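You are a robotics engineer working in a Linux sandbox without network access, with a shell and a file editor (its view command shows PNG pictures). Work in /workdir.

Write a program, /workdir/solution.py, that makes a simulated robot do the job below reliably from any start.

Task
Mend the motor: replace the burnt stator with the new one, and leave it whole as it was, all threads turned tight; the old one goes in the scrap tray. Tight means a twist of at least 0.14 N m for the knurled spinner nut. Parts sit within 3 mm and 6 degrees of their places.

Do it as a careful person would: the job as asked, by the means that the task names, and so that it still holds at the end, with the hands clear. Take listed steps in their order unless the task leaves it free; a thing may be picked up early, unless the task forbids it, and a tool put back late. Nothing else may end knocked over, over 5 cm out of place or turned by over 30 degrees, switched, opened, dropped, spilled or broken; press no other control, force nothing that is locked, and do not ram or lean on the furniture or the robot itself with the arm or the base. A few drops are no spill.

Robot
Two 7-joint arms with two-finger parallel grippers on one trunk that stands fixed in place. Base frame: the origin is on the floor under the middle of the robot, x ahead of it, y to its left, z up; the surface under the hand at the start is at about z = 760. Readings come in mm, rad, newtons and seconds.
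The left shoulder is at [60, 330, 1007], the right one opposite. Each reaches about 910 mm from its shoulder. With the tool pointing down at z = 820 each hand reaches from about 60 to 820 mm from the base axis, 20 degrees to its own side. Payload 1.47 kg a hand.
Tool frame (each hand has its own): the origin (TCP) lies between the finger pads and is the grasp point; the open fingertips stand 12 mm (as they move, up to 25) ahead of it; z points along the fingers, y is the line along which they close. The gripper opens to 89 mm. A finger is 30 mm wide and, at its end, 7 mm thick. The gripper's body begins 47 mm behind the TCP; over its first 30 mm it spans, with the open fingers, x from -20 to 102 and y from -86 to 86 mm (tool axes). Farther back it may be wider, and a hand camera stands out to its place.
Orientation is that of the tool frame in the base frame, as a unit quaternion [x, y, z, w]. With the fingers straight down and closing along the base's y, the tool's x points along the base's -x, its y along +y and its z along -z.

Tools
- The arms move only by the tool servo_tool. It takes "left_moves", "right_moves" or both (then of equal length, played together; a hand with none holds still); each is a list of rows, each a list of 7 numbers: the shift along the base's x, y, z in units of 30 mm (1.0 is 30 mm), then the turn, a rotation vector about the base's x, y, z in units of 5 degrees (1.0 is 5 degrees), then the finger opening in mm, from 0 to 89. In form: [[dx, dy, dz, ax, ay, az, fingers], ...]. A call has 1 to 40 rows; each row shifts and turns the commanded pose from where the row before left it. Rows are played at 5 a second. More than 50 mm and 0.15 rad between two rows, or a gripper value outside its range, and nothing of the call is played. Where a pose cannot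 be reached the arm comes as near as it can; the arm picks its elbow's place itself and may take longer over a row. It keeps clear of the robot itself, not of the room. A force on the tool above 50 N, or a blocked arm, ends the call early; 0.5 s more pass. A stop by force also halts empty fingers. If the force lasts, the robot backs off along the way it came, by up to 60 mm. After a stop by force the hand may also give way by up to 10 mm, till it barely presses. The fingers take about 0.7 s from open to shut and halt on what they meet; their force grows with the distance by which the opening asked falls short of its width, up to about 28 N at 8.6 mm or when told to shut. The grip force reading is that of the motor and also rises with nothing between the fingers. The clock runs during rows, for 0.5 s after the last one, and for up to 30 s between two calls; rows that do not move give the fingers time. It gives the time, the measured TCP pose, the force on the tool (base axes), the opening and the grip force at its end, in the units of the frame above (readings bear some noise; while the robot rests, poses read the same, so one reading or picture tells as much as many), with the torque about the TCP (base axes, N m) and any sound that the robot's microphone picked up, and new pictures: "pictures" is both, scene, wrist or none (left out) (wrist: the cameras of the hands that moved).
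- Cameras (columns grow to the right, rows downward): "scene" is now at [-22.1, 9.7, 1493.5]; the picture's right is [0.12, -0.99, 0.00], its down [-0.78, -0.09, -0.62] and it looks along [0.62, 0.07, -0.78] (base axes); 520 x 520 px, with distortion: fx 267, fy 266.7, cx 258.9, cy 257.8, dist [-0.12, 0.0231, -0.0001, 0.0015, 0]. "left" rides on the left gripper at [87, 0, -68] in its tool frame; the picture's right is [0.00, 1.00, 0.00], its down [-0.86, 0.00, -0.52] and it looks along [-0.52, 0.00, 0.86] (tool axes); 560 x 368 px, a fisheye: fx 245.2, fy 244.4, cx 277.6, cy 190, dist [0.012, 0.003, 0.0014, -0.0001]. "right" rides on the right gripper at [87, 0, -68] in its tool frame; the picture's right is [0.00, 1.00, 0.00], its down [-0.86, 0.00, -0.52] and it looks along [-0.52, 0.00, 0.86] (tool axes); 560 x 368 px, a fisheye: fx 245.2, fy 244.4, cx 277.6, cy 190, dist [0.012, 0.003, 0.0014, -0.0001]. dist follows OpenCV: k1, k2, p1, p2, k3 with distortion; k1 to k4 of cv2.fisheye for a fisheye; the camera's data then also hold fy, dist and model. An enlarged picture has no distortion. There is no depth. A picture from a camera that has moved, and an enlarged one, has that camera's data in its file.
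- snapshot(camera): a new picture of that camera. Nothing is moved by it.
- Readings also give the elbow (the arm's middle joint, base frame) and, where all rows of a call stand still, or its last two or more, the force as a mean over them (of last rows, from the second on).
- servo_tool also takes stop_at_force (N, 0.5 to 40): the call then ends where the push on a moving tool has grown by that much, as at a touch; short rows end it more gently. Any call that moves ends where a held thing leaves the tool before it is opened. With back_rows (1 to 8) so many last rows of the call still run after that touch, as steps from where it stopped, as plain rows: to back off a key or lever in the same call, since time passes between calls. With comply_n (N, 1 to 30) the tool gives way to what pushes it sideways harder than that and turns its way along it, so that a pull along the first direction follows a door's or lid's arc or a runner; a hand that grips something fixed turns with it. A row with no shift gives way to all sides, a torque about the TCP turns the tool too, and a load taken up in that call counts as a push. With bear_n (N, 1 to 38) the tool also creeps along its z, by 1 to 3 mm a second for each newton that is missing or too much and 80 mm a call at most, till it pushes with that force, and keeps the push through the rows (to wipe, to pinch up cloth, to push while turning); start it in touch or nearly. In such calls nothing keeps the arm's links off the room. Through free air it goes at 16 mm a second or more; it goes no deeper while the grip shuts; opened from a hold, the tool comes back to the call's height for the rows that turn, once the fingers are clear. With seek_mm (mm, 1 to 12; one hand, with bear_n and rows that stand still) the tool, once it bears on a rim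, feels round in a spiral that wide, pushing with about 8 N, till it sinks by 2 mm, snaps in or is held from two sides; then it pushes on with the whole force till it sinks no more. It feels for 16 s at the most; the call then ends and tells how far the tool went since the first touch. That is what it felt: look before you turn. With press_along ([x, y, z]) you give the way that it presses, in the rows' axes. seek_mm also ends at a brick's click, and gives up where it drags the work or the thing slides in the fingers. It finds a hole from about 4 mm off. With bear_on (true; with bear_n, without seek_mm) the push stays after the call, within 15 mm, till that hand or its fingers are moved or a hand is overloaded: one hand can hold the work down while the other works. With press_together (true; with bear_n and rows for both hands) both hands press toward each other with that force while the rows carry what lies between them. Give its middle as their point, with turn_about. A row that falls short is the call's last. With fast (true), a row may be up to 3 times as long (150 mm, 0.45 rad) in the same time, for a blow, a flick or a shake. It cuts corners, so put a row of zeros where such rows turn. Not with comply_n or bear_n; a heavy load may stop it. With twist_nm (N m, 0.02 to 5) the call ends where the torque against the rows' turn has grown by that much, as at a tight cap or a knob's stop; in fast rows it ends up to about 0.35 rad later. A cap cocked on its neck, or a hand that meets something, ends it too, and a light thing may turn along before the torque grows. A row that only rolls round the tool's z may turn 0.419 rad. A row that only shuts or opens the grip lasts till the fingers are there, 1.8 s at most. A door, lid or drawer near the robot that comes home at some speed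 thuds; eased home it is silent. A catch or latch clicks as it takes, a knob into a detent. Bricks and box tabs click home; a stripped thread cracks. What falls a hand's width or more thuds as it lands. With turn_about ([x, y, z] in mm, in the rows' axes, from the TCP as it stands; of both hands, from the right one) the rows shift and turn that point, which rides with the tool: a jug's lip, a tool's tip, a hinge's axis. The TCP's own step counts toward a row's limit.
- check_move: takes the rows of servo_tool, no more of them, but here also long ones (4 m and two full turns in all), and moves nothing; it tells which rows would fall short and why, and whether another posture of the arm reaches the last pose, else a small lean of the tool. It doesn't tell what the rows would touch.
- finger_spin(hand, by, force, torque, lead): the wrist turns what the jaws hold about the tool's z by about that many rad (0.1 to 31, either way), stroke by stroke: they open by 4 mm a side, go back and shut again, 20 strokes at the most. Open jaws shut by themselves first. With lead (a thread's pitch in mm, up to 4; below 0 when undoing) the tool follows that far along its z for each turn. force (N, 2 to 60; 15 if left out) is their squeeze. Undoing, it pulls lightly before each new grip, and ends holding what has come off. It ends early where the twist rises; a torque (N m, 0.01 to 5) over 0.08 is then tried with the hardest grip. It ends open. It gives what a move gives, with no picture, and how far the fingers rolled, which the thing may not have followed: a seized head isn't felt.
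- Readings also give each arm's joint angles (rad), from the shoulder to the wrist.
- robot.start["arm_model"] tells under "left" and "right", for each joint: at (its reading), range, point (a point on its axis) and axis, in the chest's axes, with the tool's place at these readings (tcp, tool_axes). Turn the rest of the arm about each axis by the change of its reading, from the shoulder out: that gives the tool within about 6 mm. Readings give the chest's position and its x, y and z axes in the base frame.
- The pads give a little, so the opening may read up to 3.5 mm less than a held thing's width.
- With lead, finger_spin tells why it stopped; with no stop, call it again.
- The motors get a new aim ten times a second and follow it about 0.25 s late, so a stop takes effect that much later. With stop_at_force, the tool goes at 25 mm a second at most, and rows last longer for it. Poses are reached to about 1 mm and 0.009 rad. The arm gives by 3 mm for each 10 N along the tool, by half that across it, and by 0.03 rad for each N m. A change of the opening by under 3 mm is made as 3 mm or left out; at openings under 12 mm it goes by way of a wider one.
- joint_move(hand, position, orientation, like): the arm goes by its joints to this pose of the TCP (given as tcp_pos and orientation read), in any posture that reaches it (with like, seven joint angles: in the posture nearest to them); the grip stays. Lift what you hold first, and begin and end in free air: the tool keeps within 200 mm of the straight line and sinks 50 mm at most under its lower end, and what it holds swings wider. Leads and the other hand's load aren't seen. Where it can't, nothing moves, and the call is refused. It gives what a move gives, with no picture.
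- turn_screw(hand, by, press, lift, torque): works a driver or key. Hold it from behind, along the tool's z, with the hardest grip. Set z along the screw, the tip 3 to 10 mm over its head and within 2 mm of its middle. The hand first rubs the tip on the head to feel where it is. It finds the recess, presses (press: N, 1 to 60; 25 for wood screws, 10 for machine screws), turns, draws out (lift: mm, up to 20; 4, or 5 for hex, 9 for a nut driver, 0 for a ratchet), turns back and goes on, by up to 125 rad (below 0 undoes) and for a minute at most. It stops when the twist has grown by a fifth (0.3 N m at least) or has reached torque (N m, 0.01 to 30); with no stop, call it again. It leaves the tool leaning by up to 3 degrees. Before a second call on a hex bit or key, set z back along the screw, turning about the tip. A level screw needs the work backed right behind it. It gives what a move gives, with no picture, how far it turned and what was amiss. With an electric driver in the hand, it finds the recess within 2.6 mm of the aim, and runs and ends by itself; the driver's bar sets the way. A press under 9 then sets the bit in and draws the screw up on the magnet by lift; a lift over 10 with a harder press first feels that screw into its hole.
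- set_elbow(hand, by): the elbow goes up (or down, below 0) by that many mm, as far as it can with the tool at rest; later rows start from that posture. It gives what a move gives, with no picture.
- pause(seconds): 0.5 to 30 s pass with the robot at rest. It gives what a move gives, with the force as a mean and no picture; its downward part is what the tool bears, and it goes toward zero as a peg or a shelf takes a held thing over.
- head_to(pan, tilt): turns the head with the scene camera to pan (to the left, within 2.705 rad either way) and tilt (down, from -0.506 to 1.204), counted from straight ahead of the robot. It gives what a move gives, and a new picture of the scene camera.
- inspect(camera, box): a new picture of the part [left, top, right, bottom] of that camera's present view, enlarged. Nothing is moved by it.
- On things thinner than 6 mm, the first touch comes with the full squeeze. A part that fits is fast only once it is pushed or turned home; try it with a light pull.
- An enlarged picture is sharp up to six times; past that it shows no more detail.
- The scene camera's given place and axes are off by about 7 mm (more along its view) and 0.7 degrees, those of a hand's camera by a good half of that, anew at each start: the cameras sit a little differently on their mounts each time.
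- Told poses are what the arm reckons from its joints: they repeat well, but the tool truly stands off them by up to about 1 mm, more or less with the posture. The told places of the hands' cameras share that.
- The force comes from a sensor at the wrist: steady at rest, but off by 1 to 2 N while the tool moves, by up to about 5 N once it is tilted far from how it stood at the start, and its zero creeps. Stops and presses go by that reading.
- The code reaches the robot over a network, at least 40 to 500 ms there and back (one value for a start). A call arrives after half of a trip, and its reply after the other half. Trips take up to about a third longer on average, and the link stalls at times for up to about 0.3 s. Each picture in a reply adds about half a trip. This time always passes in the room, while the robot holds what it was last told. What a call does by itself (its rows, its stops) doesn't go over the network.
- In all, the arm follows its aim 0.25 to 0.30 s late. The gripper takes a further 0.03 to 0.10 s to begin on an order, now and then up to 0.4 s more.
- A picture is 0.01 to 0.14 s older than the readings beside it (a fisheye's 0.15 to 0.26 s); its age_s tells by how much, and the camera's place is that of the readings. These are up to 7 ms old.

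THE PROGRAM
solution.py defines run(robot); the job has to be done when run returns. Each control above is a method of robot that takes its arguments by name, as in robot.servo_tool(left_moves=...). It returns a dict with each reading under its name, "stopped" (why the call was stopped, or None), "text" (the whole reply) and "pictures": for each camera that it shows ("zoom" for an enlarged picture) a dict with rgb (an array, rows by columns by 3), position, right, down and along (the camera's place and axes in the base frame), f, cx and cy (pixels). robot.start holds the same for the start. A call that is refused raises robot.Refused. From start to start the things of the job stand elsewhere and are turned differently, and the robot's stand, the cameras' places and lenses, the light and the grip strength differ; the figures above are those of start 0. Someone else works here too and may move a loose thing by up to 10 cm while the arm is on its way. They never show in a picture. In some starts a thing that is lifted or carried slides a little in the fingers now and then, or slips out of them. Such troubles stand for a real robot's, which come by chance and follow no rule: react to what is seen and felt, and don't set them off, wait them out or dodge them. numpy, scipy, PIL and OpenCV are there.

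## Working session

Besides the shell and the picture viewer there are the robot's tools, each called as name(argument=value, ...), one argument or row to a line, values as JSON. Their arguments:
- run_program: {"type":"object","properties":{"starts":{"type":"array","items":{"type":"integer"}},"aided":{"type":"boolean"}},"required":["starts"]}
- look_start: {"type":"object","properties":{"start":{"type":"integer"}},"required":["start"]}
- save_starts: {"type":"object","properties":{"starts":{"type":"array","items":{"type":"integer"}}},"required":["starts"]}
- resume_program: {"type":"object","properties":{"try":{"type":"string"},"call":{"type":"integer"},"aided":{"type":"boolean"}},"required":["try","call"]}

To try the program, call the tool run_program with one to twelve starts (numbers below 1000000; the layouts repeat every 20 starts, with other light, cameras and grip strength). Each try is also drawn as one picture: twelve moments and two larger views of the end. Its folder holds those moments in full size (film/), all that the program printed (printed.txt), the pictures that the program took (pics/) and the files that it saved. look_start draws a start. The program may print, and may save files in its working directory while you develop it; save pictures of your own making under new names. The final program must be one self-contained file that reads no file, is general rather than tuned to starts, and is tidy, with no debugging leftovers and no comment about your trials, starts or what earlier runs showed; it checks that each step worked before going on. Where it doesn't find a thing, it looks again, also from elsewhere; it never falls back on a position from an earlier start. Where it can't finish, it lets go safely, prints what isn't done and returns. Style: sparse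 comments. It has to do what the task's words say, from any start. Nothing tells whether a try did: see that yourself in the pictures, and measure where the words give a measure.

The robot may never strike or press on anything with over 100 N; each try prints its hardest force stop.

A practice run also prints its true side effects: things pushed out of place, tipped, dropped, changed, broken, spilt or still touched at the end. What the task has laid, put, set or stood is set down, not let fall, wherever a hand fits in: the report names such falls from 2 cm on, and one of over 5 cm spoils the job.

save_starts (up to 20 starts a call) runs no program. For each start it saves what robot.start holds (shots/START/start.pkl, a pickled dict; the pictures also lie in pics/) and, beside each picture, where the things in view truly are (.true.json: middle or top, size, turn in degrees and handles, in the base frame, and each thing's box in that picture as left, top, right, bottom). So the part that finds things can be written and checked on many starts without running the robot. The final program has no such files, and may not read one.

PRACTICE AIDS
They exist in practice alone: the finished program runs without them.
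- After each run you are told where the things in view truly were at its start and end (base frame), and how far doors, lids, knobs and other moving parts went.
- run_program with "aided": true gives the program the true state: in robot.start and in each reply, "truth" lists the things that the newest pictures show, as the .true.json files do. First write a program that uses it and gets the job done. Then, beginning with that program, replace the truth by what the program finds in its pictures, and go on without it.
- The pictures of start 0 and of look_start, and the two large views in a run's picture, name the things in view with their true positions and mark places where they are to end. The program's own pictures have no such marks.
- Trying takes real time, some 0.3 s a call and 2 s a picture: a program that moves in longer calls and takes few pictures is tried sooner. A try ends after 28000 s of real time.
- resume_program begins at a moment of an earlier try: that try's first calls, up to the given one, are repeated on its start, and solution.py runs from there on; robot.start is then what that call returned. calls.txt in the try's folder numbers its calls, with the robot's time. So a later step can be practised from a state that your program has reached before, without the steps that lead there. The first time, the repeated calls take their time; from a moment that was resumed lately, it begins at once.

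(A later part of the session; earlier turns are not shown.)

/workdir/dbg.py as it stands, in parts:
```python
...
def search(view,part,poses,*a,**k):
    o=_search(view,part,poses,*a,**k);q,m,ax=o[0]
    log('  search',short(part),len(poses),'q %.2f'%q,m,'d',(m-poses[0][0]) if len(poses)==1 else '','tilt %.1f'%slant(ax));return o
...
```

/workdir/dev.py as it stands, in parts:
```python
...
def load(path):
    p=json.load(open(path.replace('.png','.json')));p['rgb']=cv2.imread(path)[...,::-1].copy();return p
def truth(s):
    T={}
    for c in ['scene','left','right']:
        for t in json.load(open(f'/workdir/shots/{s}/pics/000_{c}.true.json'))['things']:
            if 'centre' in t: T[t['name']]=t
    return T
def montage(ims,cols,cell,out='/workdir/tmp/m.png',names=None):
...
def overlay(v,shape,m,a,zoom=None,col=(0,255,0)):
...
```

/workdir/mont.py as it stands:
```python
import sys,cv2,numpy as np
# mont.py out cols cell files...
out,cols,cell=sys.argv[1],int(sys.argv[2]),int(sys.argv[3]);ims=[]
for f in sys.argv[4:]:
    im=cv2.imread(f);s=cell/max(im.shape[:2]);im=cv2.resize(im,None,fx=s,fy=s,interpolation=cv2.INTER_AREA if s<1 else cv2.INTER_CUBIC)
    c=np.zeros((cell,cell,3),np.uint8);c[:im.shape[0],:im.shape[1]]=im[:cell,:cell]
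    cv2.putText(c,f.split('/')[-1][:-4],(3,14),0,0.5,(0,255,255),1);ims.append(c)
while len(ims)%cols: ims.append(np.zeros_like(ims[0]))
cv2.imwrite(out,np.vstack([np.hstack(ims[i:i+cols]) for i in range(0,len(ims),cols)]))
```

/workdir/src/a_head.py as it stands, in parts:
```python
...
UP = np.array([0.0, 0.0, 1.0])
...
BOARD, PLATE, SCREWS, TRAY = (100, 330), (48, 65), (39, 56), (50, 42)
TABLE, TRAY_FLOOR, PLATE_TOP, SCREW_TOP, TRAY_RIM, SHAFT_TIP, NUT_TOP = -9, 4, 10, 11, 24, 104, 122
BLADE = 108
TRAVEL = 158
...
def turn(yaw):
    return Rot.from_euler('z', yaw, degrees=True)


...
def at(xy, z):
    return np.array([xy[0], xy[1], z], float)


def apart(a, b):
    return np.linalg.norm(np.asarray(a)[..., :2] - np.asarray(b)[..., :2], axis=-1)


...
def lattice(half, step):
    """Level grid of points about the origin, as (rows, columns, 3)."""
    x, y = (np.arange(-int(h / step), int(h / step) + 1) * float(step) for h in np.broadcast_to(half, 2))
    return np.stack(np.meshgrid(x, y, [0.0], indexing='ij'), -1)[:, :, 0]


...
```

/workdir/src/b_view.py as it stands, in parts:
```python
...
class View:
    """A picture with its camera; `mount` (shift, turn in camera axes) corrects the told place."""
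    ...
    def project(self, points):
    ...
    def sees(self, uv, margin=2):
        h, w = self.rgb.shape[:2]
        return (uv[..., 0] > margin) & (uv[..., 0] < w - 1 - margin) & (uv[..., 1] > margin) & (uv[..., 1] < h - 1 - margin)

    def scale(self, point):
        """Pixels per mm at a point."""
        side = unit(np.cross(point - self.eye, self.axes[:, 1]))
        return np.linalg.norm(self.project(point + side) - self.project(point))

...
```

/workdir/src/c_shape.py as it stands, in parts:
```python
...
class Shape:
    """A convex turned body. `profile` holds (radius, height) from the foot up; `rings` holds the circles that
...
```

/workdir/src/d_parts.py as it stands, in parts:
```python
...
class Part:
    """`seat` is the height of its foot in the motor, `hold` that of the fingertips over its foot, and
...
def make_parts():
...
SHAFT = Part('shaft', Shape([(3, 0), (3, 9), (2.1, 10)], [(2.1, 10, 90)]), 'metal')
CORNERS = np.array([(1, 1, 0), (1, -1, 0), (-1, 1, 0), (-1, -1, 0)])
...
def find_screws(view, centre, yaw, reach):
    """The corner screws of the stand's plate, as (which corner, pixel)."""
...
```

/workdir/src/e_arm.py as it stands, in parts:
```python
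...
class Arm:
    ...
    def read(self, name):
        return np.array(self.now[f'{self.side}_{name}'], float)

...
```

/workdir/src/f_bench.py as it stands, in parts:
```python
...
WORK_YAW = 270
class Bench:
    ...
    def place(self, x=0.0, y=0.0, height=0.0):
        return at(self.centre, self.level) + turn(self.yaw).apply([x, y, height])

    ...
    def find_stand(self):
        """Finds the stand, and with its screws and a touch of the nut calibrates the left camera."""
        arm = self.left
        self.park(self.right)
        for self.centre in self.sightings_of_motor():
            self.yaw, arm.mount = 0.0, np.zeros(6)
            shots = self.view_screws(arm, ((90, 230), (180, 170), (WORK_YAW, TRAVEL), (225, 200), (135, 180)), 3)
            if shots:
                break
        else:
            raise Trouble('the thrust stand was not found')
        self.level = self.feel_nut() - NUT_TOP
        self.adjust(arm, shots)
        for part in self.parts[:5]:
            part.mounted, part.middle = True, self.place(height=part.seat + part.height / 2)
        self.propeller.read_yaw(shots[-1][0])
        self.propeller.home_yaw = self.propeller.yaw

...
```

```bash
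cd /workdir && ls runs/015_start2/pics | head -20 | tr '\n' ' '; rm -f tmp/m.png && python mont.py tmp/m.png 4 400 runs/015_start0/pics/{005,009,012,016}_zoom.png runs/015_start6/pics/{005,009,012,016}_zoom.png ; python - <<'E'
import sys;sys.path.insert(0,'/workdir')
from dev import *
for s in range(20):
    T=truth(s)
    print(s,[(k[:14],v['size']) for k,v in T.items() if 'stand' in k or 'nut' in k or 'prop' in k or 'bell' in k])
print(truth(0))
E
cat cal0.py
```

```text
000_left.json 000_left.png 000_right.json 000_right.png 000_scene.json 000_scene.png 005_zoom.json 005_zoom.png 008_zoom.json 008_zoom.png 012_zoom.json 012_zoom.png 015_zoom.json 015_zoom.png 019_zoom.json 019_zoom.png 022_zoom.json 022_zoom.png 026_zoom.json 026_zoom.png 0 [('motor bell', [48.0, 48.0, 25.0]), ('long carbon pr', [216.0, 23.0, 11.0]), ('knurled spinne', [24.0, 24.0, 28.0]), ('propeller tub', [110.0, 110.0, 107.0]), ('thrust stand', [130.0, 96.0, 104.0])]
1 [('motor bell', [48.0, 48.0, 25.0]), ('long carbon pr', [216.0, 23.0, 11.0]), ('knurled spinne', [24.0, 24.0, 28.0]), ('thrust stand', [130.0, 96.0, 104.0]), ('propeller tub', [110.0, 110.0, 107.0])]
2 [('motor bell', [48.0, 48.0, 25.0]), ('long carbon pr', [216.0, 23.0, 11.0]), ('knurled spinne', [24.0, 24.0, 28.0]), ('thrust stand', [130.0, 96.0, 104.0])]
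3 [('motor bell', [48.0, 48.0, 25.0]), ('long carbon pr', [216.0, 23.0, 11.0]), ('knurled spinne', [24.0, 24.0, 28.0]), ('thrust stand', [130.0, 96.0, 104.0]), ('propeller tub', [110.0, 110.0, 107.0])]
4 [('motor bell', [48.0, 48.0, 25.0]), ('long carbon pr', [216.0, 23.0, 11.0]), ('knurled spinne', [24.0, 24.0, 28.0]), ('propeller tub', [110.0, 110.0, 107.0]), ('thrust stand', [130.0, 96.0, 104.0])]
5 [('motor bell', [48.0, 48.0, 25.0]), ('long carbon pr', [216.0, 23.0, 11.0]), ('knurled spinne', [24.0, 24.0, 28.0])]
6 [('motor bell', [48.0, 48.0, 25.0]), ('long carbon pr', [216.0, 23.0, 11.0]), ('knurled spinne', [24.0, 24.0, 28.0]), ('thrust stand', [130.0, 96.0, 104.0])]
7 [('motor bell', [48.0, 48.0, 25.0]), ('long carbon pr', [216.0, 23.0, 11.0]), ('knurled spinne', [24.0, 24.0, 28.0]), ('thrust stand', [130.0, 96.0, 104.0]), ('propeller tub', [110.0, 110.0, 107.0])]
8 [('motor bell', [48.0, 48.0, 25.0]), ('long carbon pr', [216.0, 23.0, 11.0]), ('knurled spinne', [24.0, 24.0, 28.0]), ('thrust stand', [130.0, 96.0, 104.0])]
9 [('motor bell', [48.0, 48.0, 25.0]), ('long carbon pr', [216.0, 23.0, 11.0]), ('knurled spinne', [24.0, 24.0, 28.0])]
10 [('motor bell', [48.0, 48.0, 25.0]), ('long carbon pr', [216.0, 23.0, 11.0]), ('knurled spinne', [24.0, 24.0, 28.0]), ('propeller tub', [110.0, 110.0, 107.0]), ('thrust stand', [130.0, 96.0, 104.0])]
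11 [('motor bell', [48.0, 48.0, 25.0]), ('long carbon pr', [216.0, 23.0, 11.0]), ('knurled spinne', [24.0, 24.0, 28.0]), ('thrust stand', [130.0, 96.0, 104.0])]
12 [('motor bell', [48.0, 48.0, 25.0]), ('long carbon pr', [216.0, 23.0, 11.0]), ('knurled spinne', [24.0, 24.0, 28.0]), ('propeller tub', [110.0, 110.0, 107.0]), ('thrust stand', [130.0, 96.0, 104.0])]
13 [('motor bell', [48.0, 48.0, 25.0]), ('long carbon pr', [216.0, 23.0, 11.0]), ('knurled spinne', [24.0, 24.0, 28.0]), ('thrust stand', [130.0, 96.0, 104.0])]
14 [('motor bell', [48.0, 48.0, 25.0]), ('long carbon pr', [216.0, 23.0, 11.0]), ('knurled spinne', [24.0, 24.0, 28.0]), ('thrust stand', [130.0, 96.0, 104.0])]
15 [('motor bell', [48.0, 48.0, 25.0]), ('long carbon pr', [216.0, 23.0, 11.0]), ('knurled spinne', [24.0, 24.0, 28.0]), ('thrust stand', [130.0, 96.0, 104.0])]
16 [('motor bell', [48.0, 48.0, 25.0]), ('long carbon pr', [216.0, 23.0, 11.0]), ('knurled spinne', [24.0, 24.0, 28.0]), ('thrust stand', [130.0, 96.0, 104.0]), ('propeller tub', [110.0, 110.0, 107.0])]
17 [('motor bell', [48.0, 48.0, 25.0]), ('long carbon pr', [216.0, 23.0, 11.0]), ('knurled spinne', [24.0, 24.0, 28.0]), ('thrust stand', [130.0, 96.0, 104.0])]
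18 [('motor bell', [48.0, 48.0, 25.0]), ('long carbon pr', [216.0, 23.0, 11.0]), ('knurled spinne', [24.0, 24.0, 28.0]), ('thrust stand', [130.0, 96.0, 104.0])]
19 [('motor bell', [48.0, 48.0, 25.0]), ('long carbon pr', [216.0, 23.0, 11.0]), ('knurled spinne', [24.0, 24.0, 28.0])]
{'new stator': {'name': 'new stator', 'centre': [460.0, 29.0, 777.0], 'size': [41.0, 41.0, 16.0], 'yaw': -173.0, 'tilt': 0, 'foot_top_z': [769.0, 785.0], 'box': [371, 119, 399, 148]}, 'motor bell': {'name': 'motor bell', 'centre': [557.0, 146.0, 831.0], 'size': [48.0, 48.0, 25.0], 'yaw': -90.0, 'tilt': 0, 'foot_top_z': [819.0, 844.0], 'box': [429, 188, 459, 220]}, 'long carbon propeller': {'name': 'long carbon propeller', 'centre': [557.0, 146.0, 849.0], 'size': [216.0, 23.0, 11.0], 'yaw': -90.0, 'tilt': 0, 'foot_top_z': [844.0, 855.0], 'box': [394, 201, 490, 219]}, 'red drive washer': {'name': 'red drive washer', 'centre': [557.0, 146.0, 859.0], 'size': [22.0, 22.0, 8.0], 'yaw': -90.0, 'tilt': 0, 'foot_top_z': [855.0, 863.0], 'box': [445, 207, 456, 218]}, 'knurled spinner nut': {'name': 'knurled spinner nut', 'centre': [557.0, 146.0, 877.0], 'size': [24.0, 24.0, 28.0], 'yaw': -90.0, 'tilt': 0, 'foot_top_z': [863.0, 891.0], 'box': [447, 208, 465, 228]}, 'scrap tray': {'name': 'scrap tray', 'centre': [577.0, -116.0, 781.0], 'size': [100.0, 84.0, 24.0], 'yaw': -90.0, 'tilt': 0, 'foot_top_z': [769.0, 793.0], 'box': [260, 175, 323, 223]}, 'lid': {'name': 'lid', 'centre': [734.0, -105.0, 866.0], 'size': [118.0, 118.0, 10.0], 'yaw': -90.0, 'tilt': 0, 'foot_top_z': [861.0, 871.0], 'box': [264, 274, 330, 314]}, 'propeller tub': {'name': 'propeller tub', 'centre': [734.0, -105.0, 814.0], 'size': [110.0, 110.0, 107.0], 'yaw': -90.0, 'tilt': 0, 'foot_top_z': [760.0, 867.0], 'box': [268, 238, 325, 285]}, 'thrust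 stand': {'name': 'thrust stand', 'centre': [557.0, 146.0, 821.0], 'size': [130.0, 96.0, 104.0], 'yaw': -90.0, 'tilt': 0, 'foot_top_z': [769.0, 873.0], 'box': [393, 162, 463, 211]}, 'teal kit board': {'name': 'teal kit board', 'centre': [557.0, 146.0, 764.0], 'size': [660.0, 200.0, 9.0], 'yaw': -90.0, 'tilt': 0, 'foot_top_z': [760.0, 769.0], 'box': [247, 126, 537, 230]}}
from geo import *
import glob
from scipy.optimize import least_squares
from scipy.spatial.transform import Rotation as Rot
def corr(p,c):
    q=dict(p);R=np.array([p['right'],p['down'],p['along']]).T;u,_,vt=np.linalg.svd(R);R=u@vt
    q['position']=np.array(p['position'])+R@c[:3];R=R@Rot.from_rotvec(c[3:6]).as_matrix()
    q['right'],q['down'],q['along']=R.T;return q
if __name__=='__main__':
    fs=['runs/004_start0/pics/%s.png'%n for n in ('029_left','031_zoom','032_left','033_zoom')]+['runs/005_start0/pics/049_zoom.png']+['runs/007_start0/pics/%s.png'%n for n in ('047_zoom','059_zoom','068_zoom','080_zoom','101_zoom','122_zoom','131_zoom','132_left','133_zoom')]
    S=np.array([(1,1),(1,-1),(-1,1),(-1,-1)]);obs=[]
    for f in fs:
        p=load(f);g=p['rgb'].min(2).astype(np.float32)
        for k,s in enumerate(S):
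            P=np.array([557+38*s[0],146+55*s[1],780]);u=project(p,P)[0];r=np.linalg.norm(project(p,P+[3,0,0])[0]-u)
            if not(r<u[0]<g.shape[1]-r and r<u[1]<g.shape[0]-r): continue
            x0,y0=max(0,int(u[0]-4*r)),max(0,int(u[1]-4*r));w=g[y0:int(u[1]+4*r),x0:int(u[0]+4*r)]
            n,l,st,ce=cv2.connectedComponentsWithStats((w>150).astype(np.uint8))
            for i in range(1,n):
                if 0.6<st[i,4]/(np.pi*r*r)<1.6 and st[i,4]/(st[i,2]*st[i,3])>0.7: obs.append((p,k,ce[i]+[x0,y0],f))
    def res(x):
        o=[]
        for p,k,u,f in obs:
            o+=list((project(corr(p,x),[x[6]+x[8]*S[k,0],x[7]+x[9]*S[k,1],780])[0]-u)/p['f']*170)
        return o
    r=least_squares(res,[0,0,0,0,0,0,557,146,38,55],loss='soft_l1',f_scale=.2);np.set_printoptions(suppress=True,precision=3)
    print(r.x,len(obs))
    for (p,k,u,f),e in zip(obs,r.fun.reshape(-1,2)): print(f[-12:-4],k,e.round(2),end='; ')
    np.save('tmp/cal0.npy',r.x)
```

View /workdir/tmp/m.png

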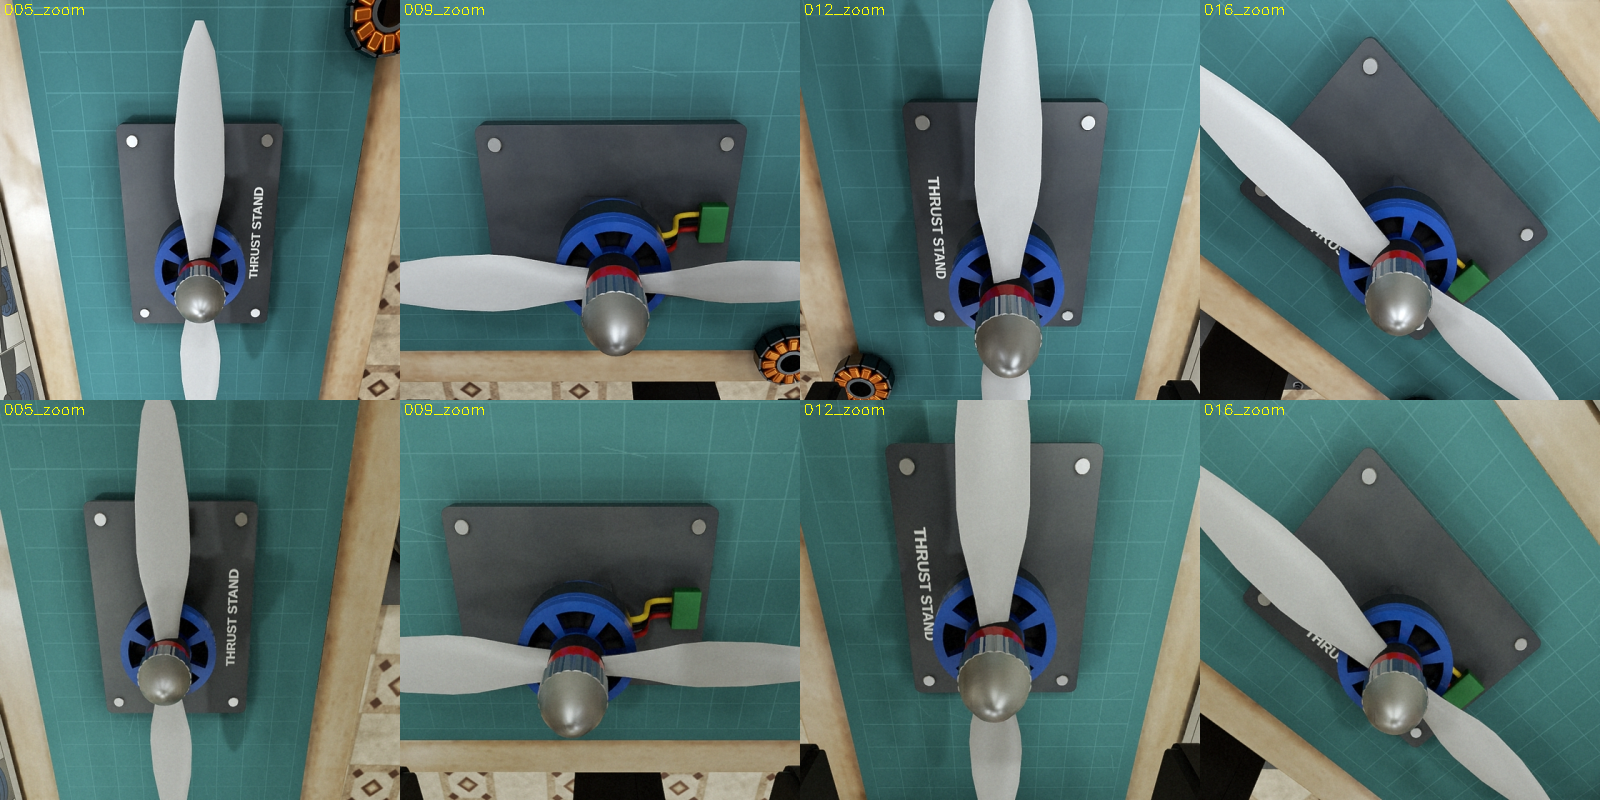

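```bash
cd /workdir && for s in 13 15 17; do echo == $s; grep -E "adjust L|shaft 1|on_shaft|feel_nut|search (washer|propeller) 1 " runs/015_start$s/log.txt | head -12| cut -c1-160; done
cat > tmp/t7.py <<'E'
import sys;sys.path.insert(0,'/workdir')
from dev import *
D={}
for s in (0,2,6,13,15,17):
    T=truth(s);c=np.array(T['motor bell']['centre'],float);c[2]=780
    fs=sorted(glob.glob(f'runs/015_start{s}/pics/*_zoom.png'))
    fs=fs[:12] if s in(0,2) else fs[:5]
    if s==0: fs+=['runs/004_start0/pics/%s.png'%n for n in ('031_zoom','033_zoom')]+['runs/005_start0/pics/049_zoom.png']+['runs/007_start0/pics/%s.png'%n for n in ('047_zoom','059_zoom','068_zoom','080_zoom','101_zoom','122_zoom','131_zoom','133_zoom')]
    sh=[]
    for f in fs:
        v=View(load(f))
        if apart(v.eye,c)>130 or int(f.split('/')[-1][:3])>40 and '015' in f: continue
        sc=find_screws(v,c,0,35)
        if len(sc)>=3: sh.append((v,sc))
    D[s]=(c,sh);print(s,[(int(v.eye[2]),len(sc)) for v,sc in sh])
def res(x,fix=None):
    a,b,z=x[:3] if fix is None else fix;o=[]
    for i,(s,(c,sh)) in enumerate(D.items()):
        m=x[3+9*i:12+9*i];S=at(c[:2]+m[6:8],z)+turn(m[8]).apply(CORNERS*[a,b,0])
        for v,sc in sh:
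            v.place(m[:6]);o+=[(v.project(S[k])-uv)/v.scale(S[k]) for k,uv in sc]
        o+=list((0.15*m[:6]/[5,5,8,.006,.006,.006]).reshape(3,2))
    return np.ravel(o)
x0=np.r_[39,56,780,np.zeros(9*len(D))]
for fix in (None,(39,56,780),(40,57,780),(40,57.5,780)):
    r=least_squares(lambda x:np.r_[res(x,fix),(x[2]-780)*5,1e-4*(x[:2]-x0[:2])],x0,loss='soft_l1',f_scale=.2,x_scale=np.r_[1,1,1,np.tile([1,1,1,.003,.003,.003,1,1,1],len(D))])
    print(fix,r.x[:3],'cost',r.cost)
    for i,s in enumerate(D): m=r.x[3+9*i:12+9*i];print('  ',s,m[:3],np.degrees(m[3:6]),m[6:])
E
python tmp/t7.py
```

```text
== 13
   6.3 #4  adjust L -> True 1 [4] [ 0.  -1.2  1.9] [0.4 0.2 0.1] [659.2  47.5] -0.19
  12.7 #10  adjust L -> True 2 [4, 3] [ 2.9 -1.9  1. ] [ 1.2  0.2 -0.2] [656.3  46.2] -0.20
  15.5 #13  adjust L -> True 3 [4, 3, 3] [ 2.4 -1.5  1. ] [1.9 1.2 0.4] [656.2  46.1] -0.20
  23.2 #18  feel_nut -> 890.48
  23.2 #18  adjust L -> True 3 [4, 3, 3] [ 2.4 -1.8  1.5] [1.9 1.2 0.4] [656.2  46.1] -0.20
 125.8 #70      search shaft 1 q 0.74 [655.4  49.  867.5] d [-0.8  2.8 -0. ] tilt 0.0
 125.8 #70      search washer 1 q 0.44 [655.4  49.  859. ] d [-0.  -0.   0.6] tilt 0.0
 125.8 #70   on_shaft washer -> 0.56 [655.4  49. ] yaw 0.0 T ([657.0, 46.0, 859.0], -91.0, 0)
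 144.6 #82      search shaft 1 q 0.54 [655.5  49.5 867.5] d [ 0.   0.5 -0. ] tilt 0.0
 144.6 #82      search propeller 1 q 0.27 [655.5  49.5 852. ] d [-0.  -0.   3.1] tilt 0.0
 144.6 #82   on_shaft propeller -> None [655.5  49.5] yaw 90.3 T ([656.0, 46.0, 849.0], -91.0, 0)
 151.0 #88      search propeller 1 q 0.21 [653.9  28.7 783.2] d [17.8 -2.  -0.5] tilt 1.8
== 15
   8.2 #4  adjust L -> True 1 [4] [ 0.  -2.3  4. ] [-0.6 -0.7 -0.4] [605.3  43. ] 0.02
  17.4 #10  adjust L -> True 2 [4, 4] [-1.   0.3  5.8] [-0.6 -1.  -0.5] [606.5  46.1] 0.01
  21.3 #13  adjust L -> True 3 [4, 4, 3] [-0.9  0.9  5.8] [ 0.8 -1.2 -0.2] [606.5  46. ] -0.03
  33.7 #20  feel_nut -> 890.58
  33.7 #20  adjust L -> True 3 [4, 4, 3] [-0.9  0.7  6.2] [ 0.8 -1.2 -0.2] [606.5  46. ] -0.03
 153.4 #72      search shaft 1 q 0.72 [605.2  48.5 867.6] d [-1.3  2.5 -0. ] tilt 0.0
 153.4 #72      search washer 1 q 0.45 [605.2  48.5 859.1] d [0.  0.  0.5] tilt 0.0
 153.4 #72   on_shaft washer -> 0.52 [605.2  48.5] yaw 0.0 T ([606.0, 46.0, 859.0], -91.0, 0)
 175.7 #84      search shaft 1 q 0.51 [605.3  48.7 867.6] d [ 0.1  0.2 -0. ] tilt 0.0
 175.7 #84      search propeller 1 q 0.31 [605.3  48.7 849.4] d [-0.  -0.   0.3] tilt 0.0
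 175.7 #84   on_shaft propeller -> None [605.3  48.7] yaw 90.6 T ([606.0, 46.0, 849.0], -91.0, 0)
 185.8 #90      search propeller 1 q 0.31 [692.4  41.  765.3] d [0.2 4.8 0.3] tilt 1.3
== 17
   7.9 #4  adjust L -> True 1 [4] [ 0.   0.5 -0.8] [-0.3  1.4  0.8] [558.6 147.3] 0.32
  14.7 #10  adjust L -> True 2 [4, 4] [ 1.2  0.4 -1. ] [0.2 1.9 1. ] [557.1 146.9] 0.30
  17.1 #13  adjust L -> True 3 [4, 4, 3] [ 1.  -1.  -1.1] [-2.8  2.3  1.8] [557.1 147.1] 0.24
  24.1 #18  feel_nut -> 891.28
  24.1 #18  adjust L -> True 3 [4, 4, 3] [ 1.  -0.8 -1.3] [-2.8  2.3  1.8] [557.1 147.1] 0.24
 119.6 #69      search shaft 1 q 0.80 [556.9 150.4 868.3] d [-0.2  3.2 -0. ] tilt 0.0
 119.6 #69      search washer 1 q 0.47 [556.9 150.4 860.1] d [ 0.  -0.   0.8] tilt 0.0
 119.6 #69   on_shaft washer -> 0.80 [556.9 150.4] yaw 0.0 T ([557.0, 146.0, 859.0], -90.0, 0)
 137.6 #81      search shaft 1 q 0.60 [556.9 150.8 868.3] d [ 0.1  0.4 -0. ] tilt 0.0
 137.6 #81      search propeller 1 q 0.26 [556.9 150.8 850.2] d [ 0.  -0.   0.4] tilt 0.0
 137.6 #81   on_shaft propeller -> None [556.9 150.8] yaw 90.6 T ([557.0, 146.0, 849.0], -90.0, 0)
 142.7 #87      search propeller 1 q 0.22 [549.1 131.4 784.5] d [10.9 -1.1 -0. ] tilt 1.4
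0 [(1067, 4), (995, 4), (1066, 4), (994, 4), (1066, 4), (973, 4)]
2 [(1066, 4), (994, 4), (1066, 4), (994, 4), (1066, 4)]
6 [(1068, 4), (994, 4), (1036, 3)]
13 [(1066, 4), (993, 3), (1036, 3)]
15 [(1067, 4), (995, 4), (1037, 3)]
17 [(1067, 4), (994, 4), (1036, 3)]
None [ 39.06  56.06 780.  ] cost 0.9627401440253688
   0 [-0.54 -7.25  4.94] [ 0.31 -0.3   0.64] [-1.15 -2.13 -0.47]
   2 [ 0.54 -3.16  3.72] [-0.09 -0.01  0.2 ] [ 1.3   0.3  -0.15]
   6 [-0.52 -0.34 16.47] [-0.15  0.21  0.07] [ 0.01 -1.2   0.17]
   13 [ 2.43 -1.52  0.72] [0.17 0.12 0.05] [-0.76  0.15 -0.2 ]
   15 [-0.99  1.05  5.56] [ 0.09 -0.11 -0.02] [-0.51 -0.   -0.02]
   17 [ 1.02 -0.91 -1.4 ] [-0.27  0.23  0.17] [0.07 1.13 0.26]
(39, 56, 780) [ 39.  56. 780.] cost 0.9778492968002787
   0 [-0.6  -7.39  5.17] [ 0.3  -0.29  0.65] [-1.17 -2.12 -0.48]
   2 [ 0.51 -3.41  4.02] [-0.13  0.    0.2 ] [ 1.29  0.33 -0.15]
   6 [-0.52 -0.45 16.75] [-0.16  0.21  0.09] [ 0.   -1.19  0.16]
   13 [ 2.44 -1.64  1.03] [0.16 0.11 0.04] [-0.76  0.16 -0.21]
   15 [-0.98  0.94  5.84] [ 0.08 -0.11 -0.02] [-0.52  0.01 -0.04]
   17 [ 1.   -1.02 -1.1 ] [-0.28  0.23  0.17] [0.07 1.15 0.25]
(40, 57, 780) [ 39.  56. 780.] cost 3.6971766074934607
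   0 [ 1.05 -4.7   0.39] [ 0.64 -0.6   0.48] [-0.81 -2.47 -0.46]
   2 [ 0.72  1.25 -1.08] [ 0.6  -0.03  0.19] [ 1.34 -0.38 -0.15]
   6 [-0.52  1.71 11.89] [ 0.04  0.29 -0.08] [ 0.13 -1.36  0.36]
   13 [ 2.26  0.26 -4.28] [0.31 0.18 0.09] [-0.74 -0.07 -0.17]
   15 [-1.27  2.83  0.7 ] [ 0.22 -0.01 -0.11] [-0.44 -0.22  0.13]
   17 [ 1.38  1.09 -6.5 ] [-0.1   0.22  0.08] [0.24 0.88 0.36]
(40, 57.5, 780) [ 39.  56. 780.] cost 3.8770194017113235
   0 [ 1.57 -7.63 -0.88] [ 0.01 -0.67  0.29] [-0.69 -2.09 -0.34]
   2 [ 0.86 -1.99 -2.7 ] [-0.12 -0.05  0.18] [ 1.37  0.01 -0.15]
   6 [-0.58  0.65 10.46] [-0.24  0.26  0.06] [ 0.13 -1.25  0.19]
   13 [ 2.55 -1.11 -5.81] [-0.02  0.12  0.12] [-0.73  0.04 -0.28]
   15 [-1.31  1.83 -0.67] [-0.03 -0.02 -0.01] [-0.42 -0.1  -0.01]
   17 [ 1.27 -0.34 -8.  ] [-0.44  0.22  0.15] [0.22 1.   0.25]
```

```bash
cd /workdir && cat > tmp/t8.py <<'E'
import sys;sys.path.insert(0,'/workdir')
from dev import *
parts=make_parts();nut,washer,prop,bell=parts[:4]
def cal(sh,c,z):
    def res(m):
        S=at(m[6:8],z)+turn(m[8]).apply(CORNERS*[39,56,0]);o=[]
        for v,sc in sh:
            v.place(m[:6]);o+=[(v.project(S[k])-uv)/v.scale(S[k]) for k,uv in sc]
        return np.r_[np.ravel(o),0.15*m[:6]/[5,5,8,.006,.006,.006]]
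    r=least_squares(res,np.r_[np.zeros(6),c[:2],0],loss='soft_l1',f_scale=.3,x_scale=[1,1,1,.003,.003,.003,1,1,1]);res(r.x);return r.x
ims=[]
for s in (0,2,6,13,15,17):
    T=truth(s);c=np.array(T['motor bell']['centre'],float);c[2]=784.5
    fs=sorted(glob.glob(f'runs/015_start{s}/pics/*_zoom.png'))
    sh=[]
    for f in fs[:4]:
        v=View(load(f));sc=find_screws(v,c,0,35)
        if len(sc)>=3: sh.append((v,sc))
    m=cal(sh,c,784.5);print(s,m[:3],np.degrees(m[3:6]),m[6:]-[*c[:2],0])
    for v,_ in sh[:2]:
        for p,z in((nut,877),(bell,831.5)):
            q,mid,ax=search(v,p,[(at(m[6:8],z),UP)],lattice(4,.5).reshape(-1,3),.5,slack=(3,3,.01))[0]
            d=mid-at(m[6:8],z);ray=mid-v.eye
            print('    ',p.name,'q%.2f'%q,d,'dz equiv %.2f'%(-(d[:2]@ray[:2])/(ray[:2]@ray[:2])*ray[2]))
            if s in(0,6):ims.append(overlay(v,p.shape,mid,ax))
    if s>2:
        for f,p,z in ((fs[4],washer,859),(fs[5],prop,849.5)):
            v=View(load(f),m[:6])
            for p,z in ((p,z),(SHAFT,868)):
                q,mid,ax=search(v,p,[(at(m[6:8],z),UP)],lattice(4,.5).reshape(-1,3),.5,slack=(3,3,.01))[0]
                d=mid-at(m[6:8],z);ray=mid-v.eye
                print('    ',p.name,'q%.2f'%q,d,'dz equiv %.2f'%(-(d[:2]@ray[:2])/(ray[:2]@ray[:2])*ray[2]))
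                if s in(6,17):ims.append(overlay(v,p.shape,mid,ax))
montage(ims,4,380)
E
rm -f tmp/m.png; python tmp/t8.py
```

```text
0 [-1.68 -5.57  1.52] [0.19 0.05 0.05] [-1.   -1.99  0.23]
     spinner nut q0.51 [-0.08  0.99 -0.  ] dz equiv 2.03
     bell q0.46 [-0.04  0.51  0.  ] dz equiv 1.30
     spinner nut q0.66 [ 0.04 -0.6  -0.  ] dz equiv 0.71
     bell q0.39 [ 0.   -0.07  0.  ] dz equiv 0.11
2 [ 0.27 -0.97 -0.01] [-0.12  0.07  0.04] [1.34 0.37 0.01]
     spinner nut q0.59 [-0.15  0.43 -0.  ] dz equiv 0.93
     bell q0.42 [-0.12  0.25  0.  ] dz equiv 0.67
     spinner nut q0.62 [-0.25 -0.8  -0.  ] dz equiv 1.04
     bell q0.41 [-0.17 -0.25  0.  ] dz equiv 0.47
6 [-0.43  1.81 12.89] [-0.18  0.19  0.08] [ 0.02 -1.19  0.16]
     spinner nut q0.57 [ 0.2  0.1 -0. ] dz equiv 0.30
     bell q0.34 [ 0.05 -0.08  0.  ] dz equiv -0.19
     spinner nut q0.61 [-0.09 -0.2  -0.  ] dz equiv 0.31
     bell q0.37 [-0.09 -0.03  0.  ] dz equiv 0.07
     drive washer q0.75 [ 0.1  -0.21 -0.  ] dz equiv 0.34
     shaft q0.82 [-0.1   0.12 -0.  ] dz equiv -0.17
     propeller q0.44 [-0.08 -0.35 -0.  ] dz equiv 0.59
     shaft q0.67 [-0.17 -0.   -0.  ] dz equiv 0.01
13 [ 2.48  0.78 -2.81] [0.18 0.11 0.03] [-0.77  0.15 -0.2 ]
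     spinner nut q0.50 [ 0.21  0.61 -0.  ] dz equiv 1.35
     bell q0.36 [0.12 0.21 0.  ] dz equiv 0.59
     spinner nut q0.66 [-0.15 -0.64 -0.  ] dz equiv 0.85
     bell q0.33 [-0.08 -0.2   0.  ] dz equiv 0.38
     drive washer q0.73 [-0.55  0.14 -0.  ] dz equiv -0.20
     shaft q0.71 [-0.79 -0.18  0.  ] dz equiv 0.29
     propeller q0.48 [-0.99  0.2  -0.  ] dz equiv -0.29
     shaft q0.58 [-0.71  3.89 -0.  ] dz equiv -5.67
15 [-0.94  3.22  1.96] [ 0.07 -0.12 -0.02] [-0.51  0.03 -0.03]
     spinner nut q0.59 [ 0.26  0.55 -0.  ] dz equiv 1.36
     bell q0.36 [ 0.14  0.22 -0.  ] dz equiv 0.69
     spinner nut q0.66 [-0.2  -0.78 -0.  ] dz equiv 1.13
     bell q0.40 [-0.07 -0.3   0.  ] dz equiv 0.61
     drive washer q0.72 [-1.11  0.12 -0.  ] dz equiv -0.21
     shaft q0.74 [-1.27 -0.18  0.  ] dz equiv 0.25
     propeller q0.53 [-1.01 -0.06 -0.  ] dz equiv 0.05
     shaft q0.62 [-1.11 -0.56 -0.  ] dz equiv 0.78
17 [ 1.01  1.24 -4.94] [-0.29  0.22  0.18] [0.08 1.16 0.23]
     spinner nut q0.57 [ 0.03  0.05 -0.  ] dz equiv 0.12
     bell q0.39 [-0.04 -0.11 -0.  ] dz equiv -0.33
     spinner nut q0.68 [-0.12 -0.13 -0.  ] dz equiv 0.19
     bell q0.37 [-0.13  0.08 -0.  ] dz equiv -0.15
     drive washer q0.73 [-0.25  0.5  -0.  ] dz equiv -0.79
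     shaft q0.83 [-0.24  0.23 -0.  ] dz equiv -0.34
     propeller q0.52 [-0.2   0.63 -0.  ] dz equiv -1.04
     shaft q0.67 [-0.22  0.37 -0.  ] dz equiv -0.53
```

View /workdir/tmp/m.png

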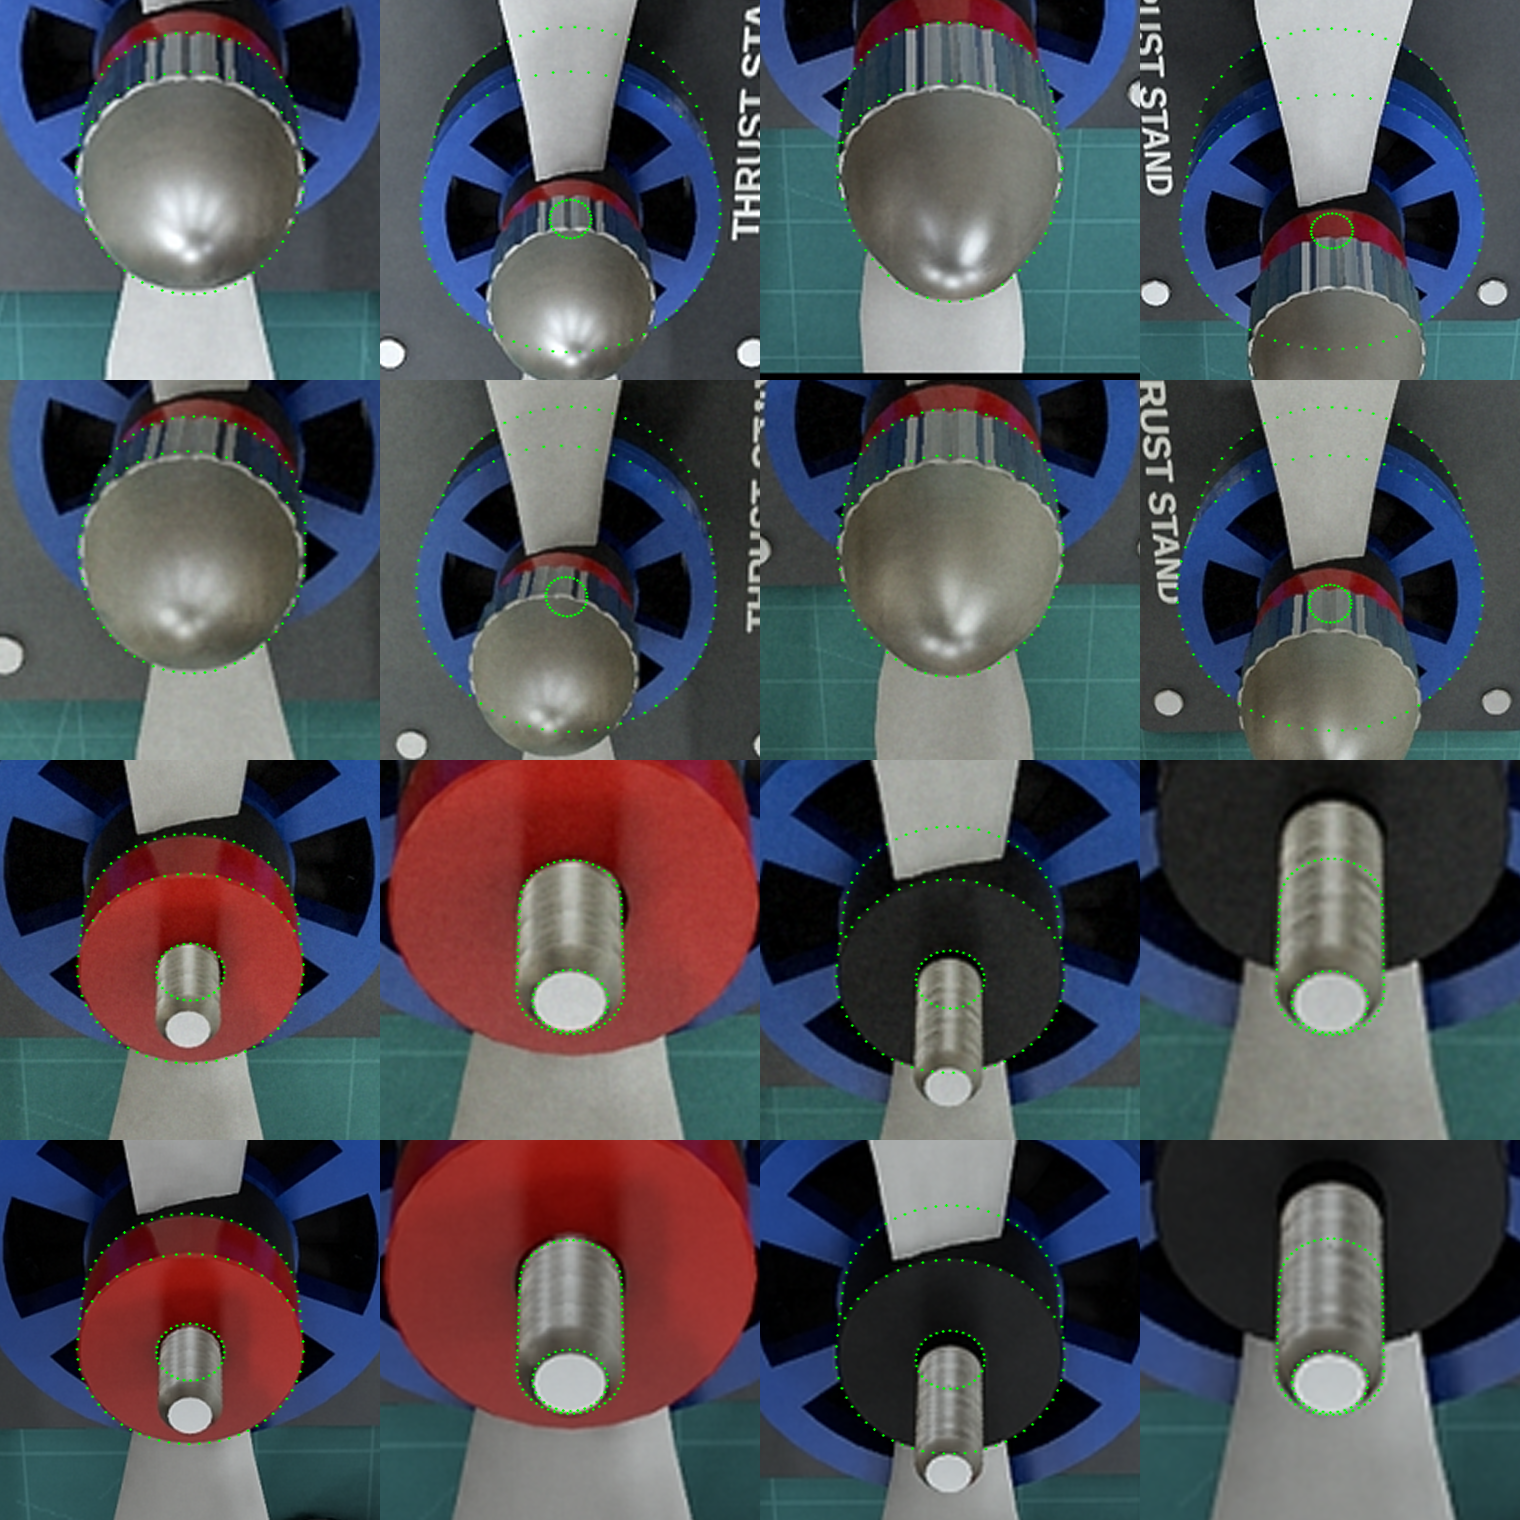

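```bash
cd /workdir && python - <<'E'
import re
def sub(f,a,b):
    s=open(f).read();assert s.count(a)==1,(f,a,s.count(a));open(f,'w').write(s.replace(a,b))
sub('src/a_head.py','-9, 4, 10, 11, 24, 104, 122','-9, 4, 14, 15.5, 24, 104, 122')
sub('src/f_bench.py','((90, 230), (180, 170), (WORK_YAW, TRAVEL), (225, 200), (135, 180))','((90, 230), (90, 170), (WORK_YAW, TRAVEL), (WORK_YAW, 215), (225, 200))')
E
cat > sub.py <<'E'
def sub(f,a,b):
    f='/workdir/src/'+f if not f.startswith('/') else f
    s=open(f).read();assert s.count(a)==1,(f,a,s.count(a));open(f,'w').write(s.replace(a,b))
E
cat >> tmp/t8.py <<'E'
E
cat > tmp/t9.py <<'E'
exec(open('/workdir/tmp/t8.py').read().split('ims=[]')[0])
def calib(run,s,n=4):
    T=truth(s%20);c=np.array(T['motor bell']['centre'],float);c[2]=784.5
    sh=[]
    for f in sorted(glob.glob(f'runs/{run}_start{s}/pics/*_zoom.png'))[:n]:
        v=View(load(f));sc=find_screws(v,c,0,35)
        if len(sc)>=3: sh.append((v,sc))
    return cal(sh,c,784.5)
if __name__=='__main__':
  L=[]
  for s in (6,13,15,17):
    m=calib('015',s);fs=sorted(glob.glob(f'runs/015_start{s}/pics/*_zoom.png'))
    L+=[(View(load(f),m[:6]),m[6:8]) for f in fs[4:6]]
  m=calib('015',0)
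  for f in sorted(glob.glob('runs/00[78]_start0/pics/*_zoom.png')):
    v=View(load(f),m[:6])
    if apart(v.eye,m[6:8])<100 and v.sees(v.project(at(m[6:8],873)),20): L.append((v,m[6:8]))
  ims=[]
  for v,c in L:
    o=[]
    for ln,col in ((10,'metal'),(6,'metal'),(24,'metal'),(1,'metal')):
        p=Part('shaft',Shape([(3,0),(3,ln-1),(2.1,ln)],[(2.1,ln,90)]),col)
        q,mid,ax=search(v,p,[(at(c,873-ln/2),UP)],lattice(6,.5).reshape(-1,3),.5,count=6,slack=(2,2,.01))[0]
        o.append('%d q%.2f %s'%(ln,q,(mid[:2]-c).round(1)))
        if ln==1: ims.append(overlay(v,p.shape,mid,ax))
    print(*o,sep=' | ')
  montage(ims,7,200)
E
rm -f tmp/m.png; python tmp/t9.py
```

```text
10 q0.82 [-0.1  0.1] | 6 q0.68 [-0.1  0.2] | 24 q0.72 [-0.1  0.2] | 1 q0.65 [-0.1  0.2]
10 q0.66 [-0.2 -0. ] | 6 q0.62 [-0.2  0.1] | 24 q0.66 [-0.2 -0. ] | 1 q0.62 [-0.1 -0. ]
10 q0.71 [-0.8 -0.2] | 6 q0.56 [-0.8 -0.2] | 24 q0.50 [-0.8 -0.3] | 1 q0.57 [-0.8 -0.3]
10 q0.59 [-0.7  3.9] | 6 q0.49 [-0.8 -0. ] | 24 q0.52 [-0.8 -0.1] | 1 q0.56 [-0.8 -0. ]
10 q0.78 [-1.3 -0.4] | 6 q0.62 [-1.3 -0.3] | 24 q0.67 [-1.3 -0.4] | 1 q0.66 [-1.3 -0.4]
10 q0.62 [-1.1 -0.6] | 6 q0.54 [-1.1 -0.5] | 24 q0.62 [-1.1 -0.6] | 1 q0.66 [-1.2 -0.6]
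10 q0.84 [-0.2  0.2] | 6 q0.70 [-0.2  0.2] | 24 q0.80 [-0.2  0.1] | 1 q0.71 [-0.2  0.1]
10 q0.68 [-0.2  0.4] | 6 q0.63 [-0.2  0.4] | 24 q0.73 [-0.2  0.3] | 1 q0.63 [-0.3  0.2]
10 q0.48 [-0.6  1.3] | 6 q0.47 [-0.6  4.3] | 24 q0.38 [-0.4 -1.6] | 1 q0.41 [-0.6  6.2]
10 q0.71 [ 0.1 -1.3] | 6 q0.66 [ 0.1 -1.3] | 24 q0.67 [ 0.2 -1.3] | 1 q0.74 [ 0.1 -1.3]
10 q0.79 [-0.6  0.2] | 6 q0.72 [-0.6  0.2] | 24 q0.54 [-0.6  0.2] | 1 q0.60 [-0.6  0.2]
10 q0.51 [-0.4  5.5] | 6 q0.35 [4.2 5.8] | 24 q0.46 [-0.3 -2.4] | 1 q0.39 [-4.8  5.4]
10 q0.75 [ 0.  -1.8] | 6 q0.70 [ 0.  -1.8] | 24 q0.77 [ 0.  -1.8] | 1 q0.74 [ 0.  -1.7]
10 q0.76 [-0.5  0.3] | 6 q0.72 [-0.5  0.3] | 24 q0.76 [-0.5  0.3] | 1 q0.59 [-0.5  0.3]
10 q0.25 [-3.9 -3.2] | 6 q0.28 [-3.8 -3.3] | 24 q0.23 [-4.  -3.4] | 1 q0.40 [ 0.3 -5.9]
10 q0.73 [-0.4 -0.2] | 6 q0.66 [-0.4 -0.2] | 24 q0.79 [-0.4 -0.2] | 1 q0.70 [-0.4 -0.2]
10 q0.09 [ 5.9 -5.4] | 6 q0.09 [ 3.5 -5.2] | 24 q0.22 [-2.4  7.1] | 1 q0.10 [-1.5 -5. ]
10 q0.70 [ 0.3 -1.4] | 6 q0.69 [ 0.3 -1.4] | 24 q0.75 [ 0.3 -1.4] | 1 q0.69 [ 0.3 -1.4]
10 q0.35 [ 5.9 -0.5] | 6 q0.34 [-3.6 -0.4] | 24 q0.33 [-3.7 -0.4] | 1 q0.31 [ 6.  -0.6]
10 q0.55 [-1.   0.3] | 6 q0.57 [-0.9  0.2] | 24 q0.60 [-1.   0.3] | 1 q0.55 [-0.9  0.2]
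10 q0.57 [-0.9  0.4] | 6 q0.58 [-0.9  0.4] | 24 q0.60 [-1.   0.4] | 1 q0.56 [-0.9  0.3]
10 q0.34 [4.6 0.9] | 6 q0.32 [0.5 1.2] | 24 q0.39 [-0.2  1.2] | 1 q0.34 [ 2.2 -2.3]
10 q0.71 [-0.2 -0.1] | 6 q0.70 [-0.2 -0.1] | 24 q0.76 [-0.2 -0.1] | 1 q0.63 [-0.2 -0.1]
10 q0.73 [ 0.2 -0.3] | 6 q0.68 [ 0.2 -0.3] | 24 q0.78 [ 0.2 -0.3] | 1 q0.64 [ 0.2 -0.3]
10 q0.71 [-0.1  0.4] | 6 q0.66 [-0.1  0.4] | 24 q0.73 [-0.1  0.4] | 1 q0.70 [-0.1  0.5]
10 q0.77 [ 0.1 -0.4] | 6 q0.71 [ 0.  -0.5] | 24 q0.63 [ 0.1 -0.5] | 1 q0.70 [ 0.1 -0.5]
```

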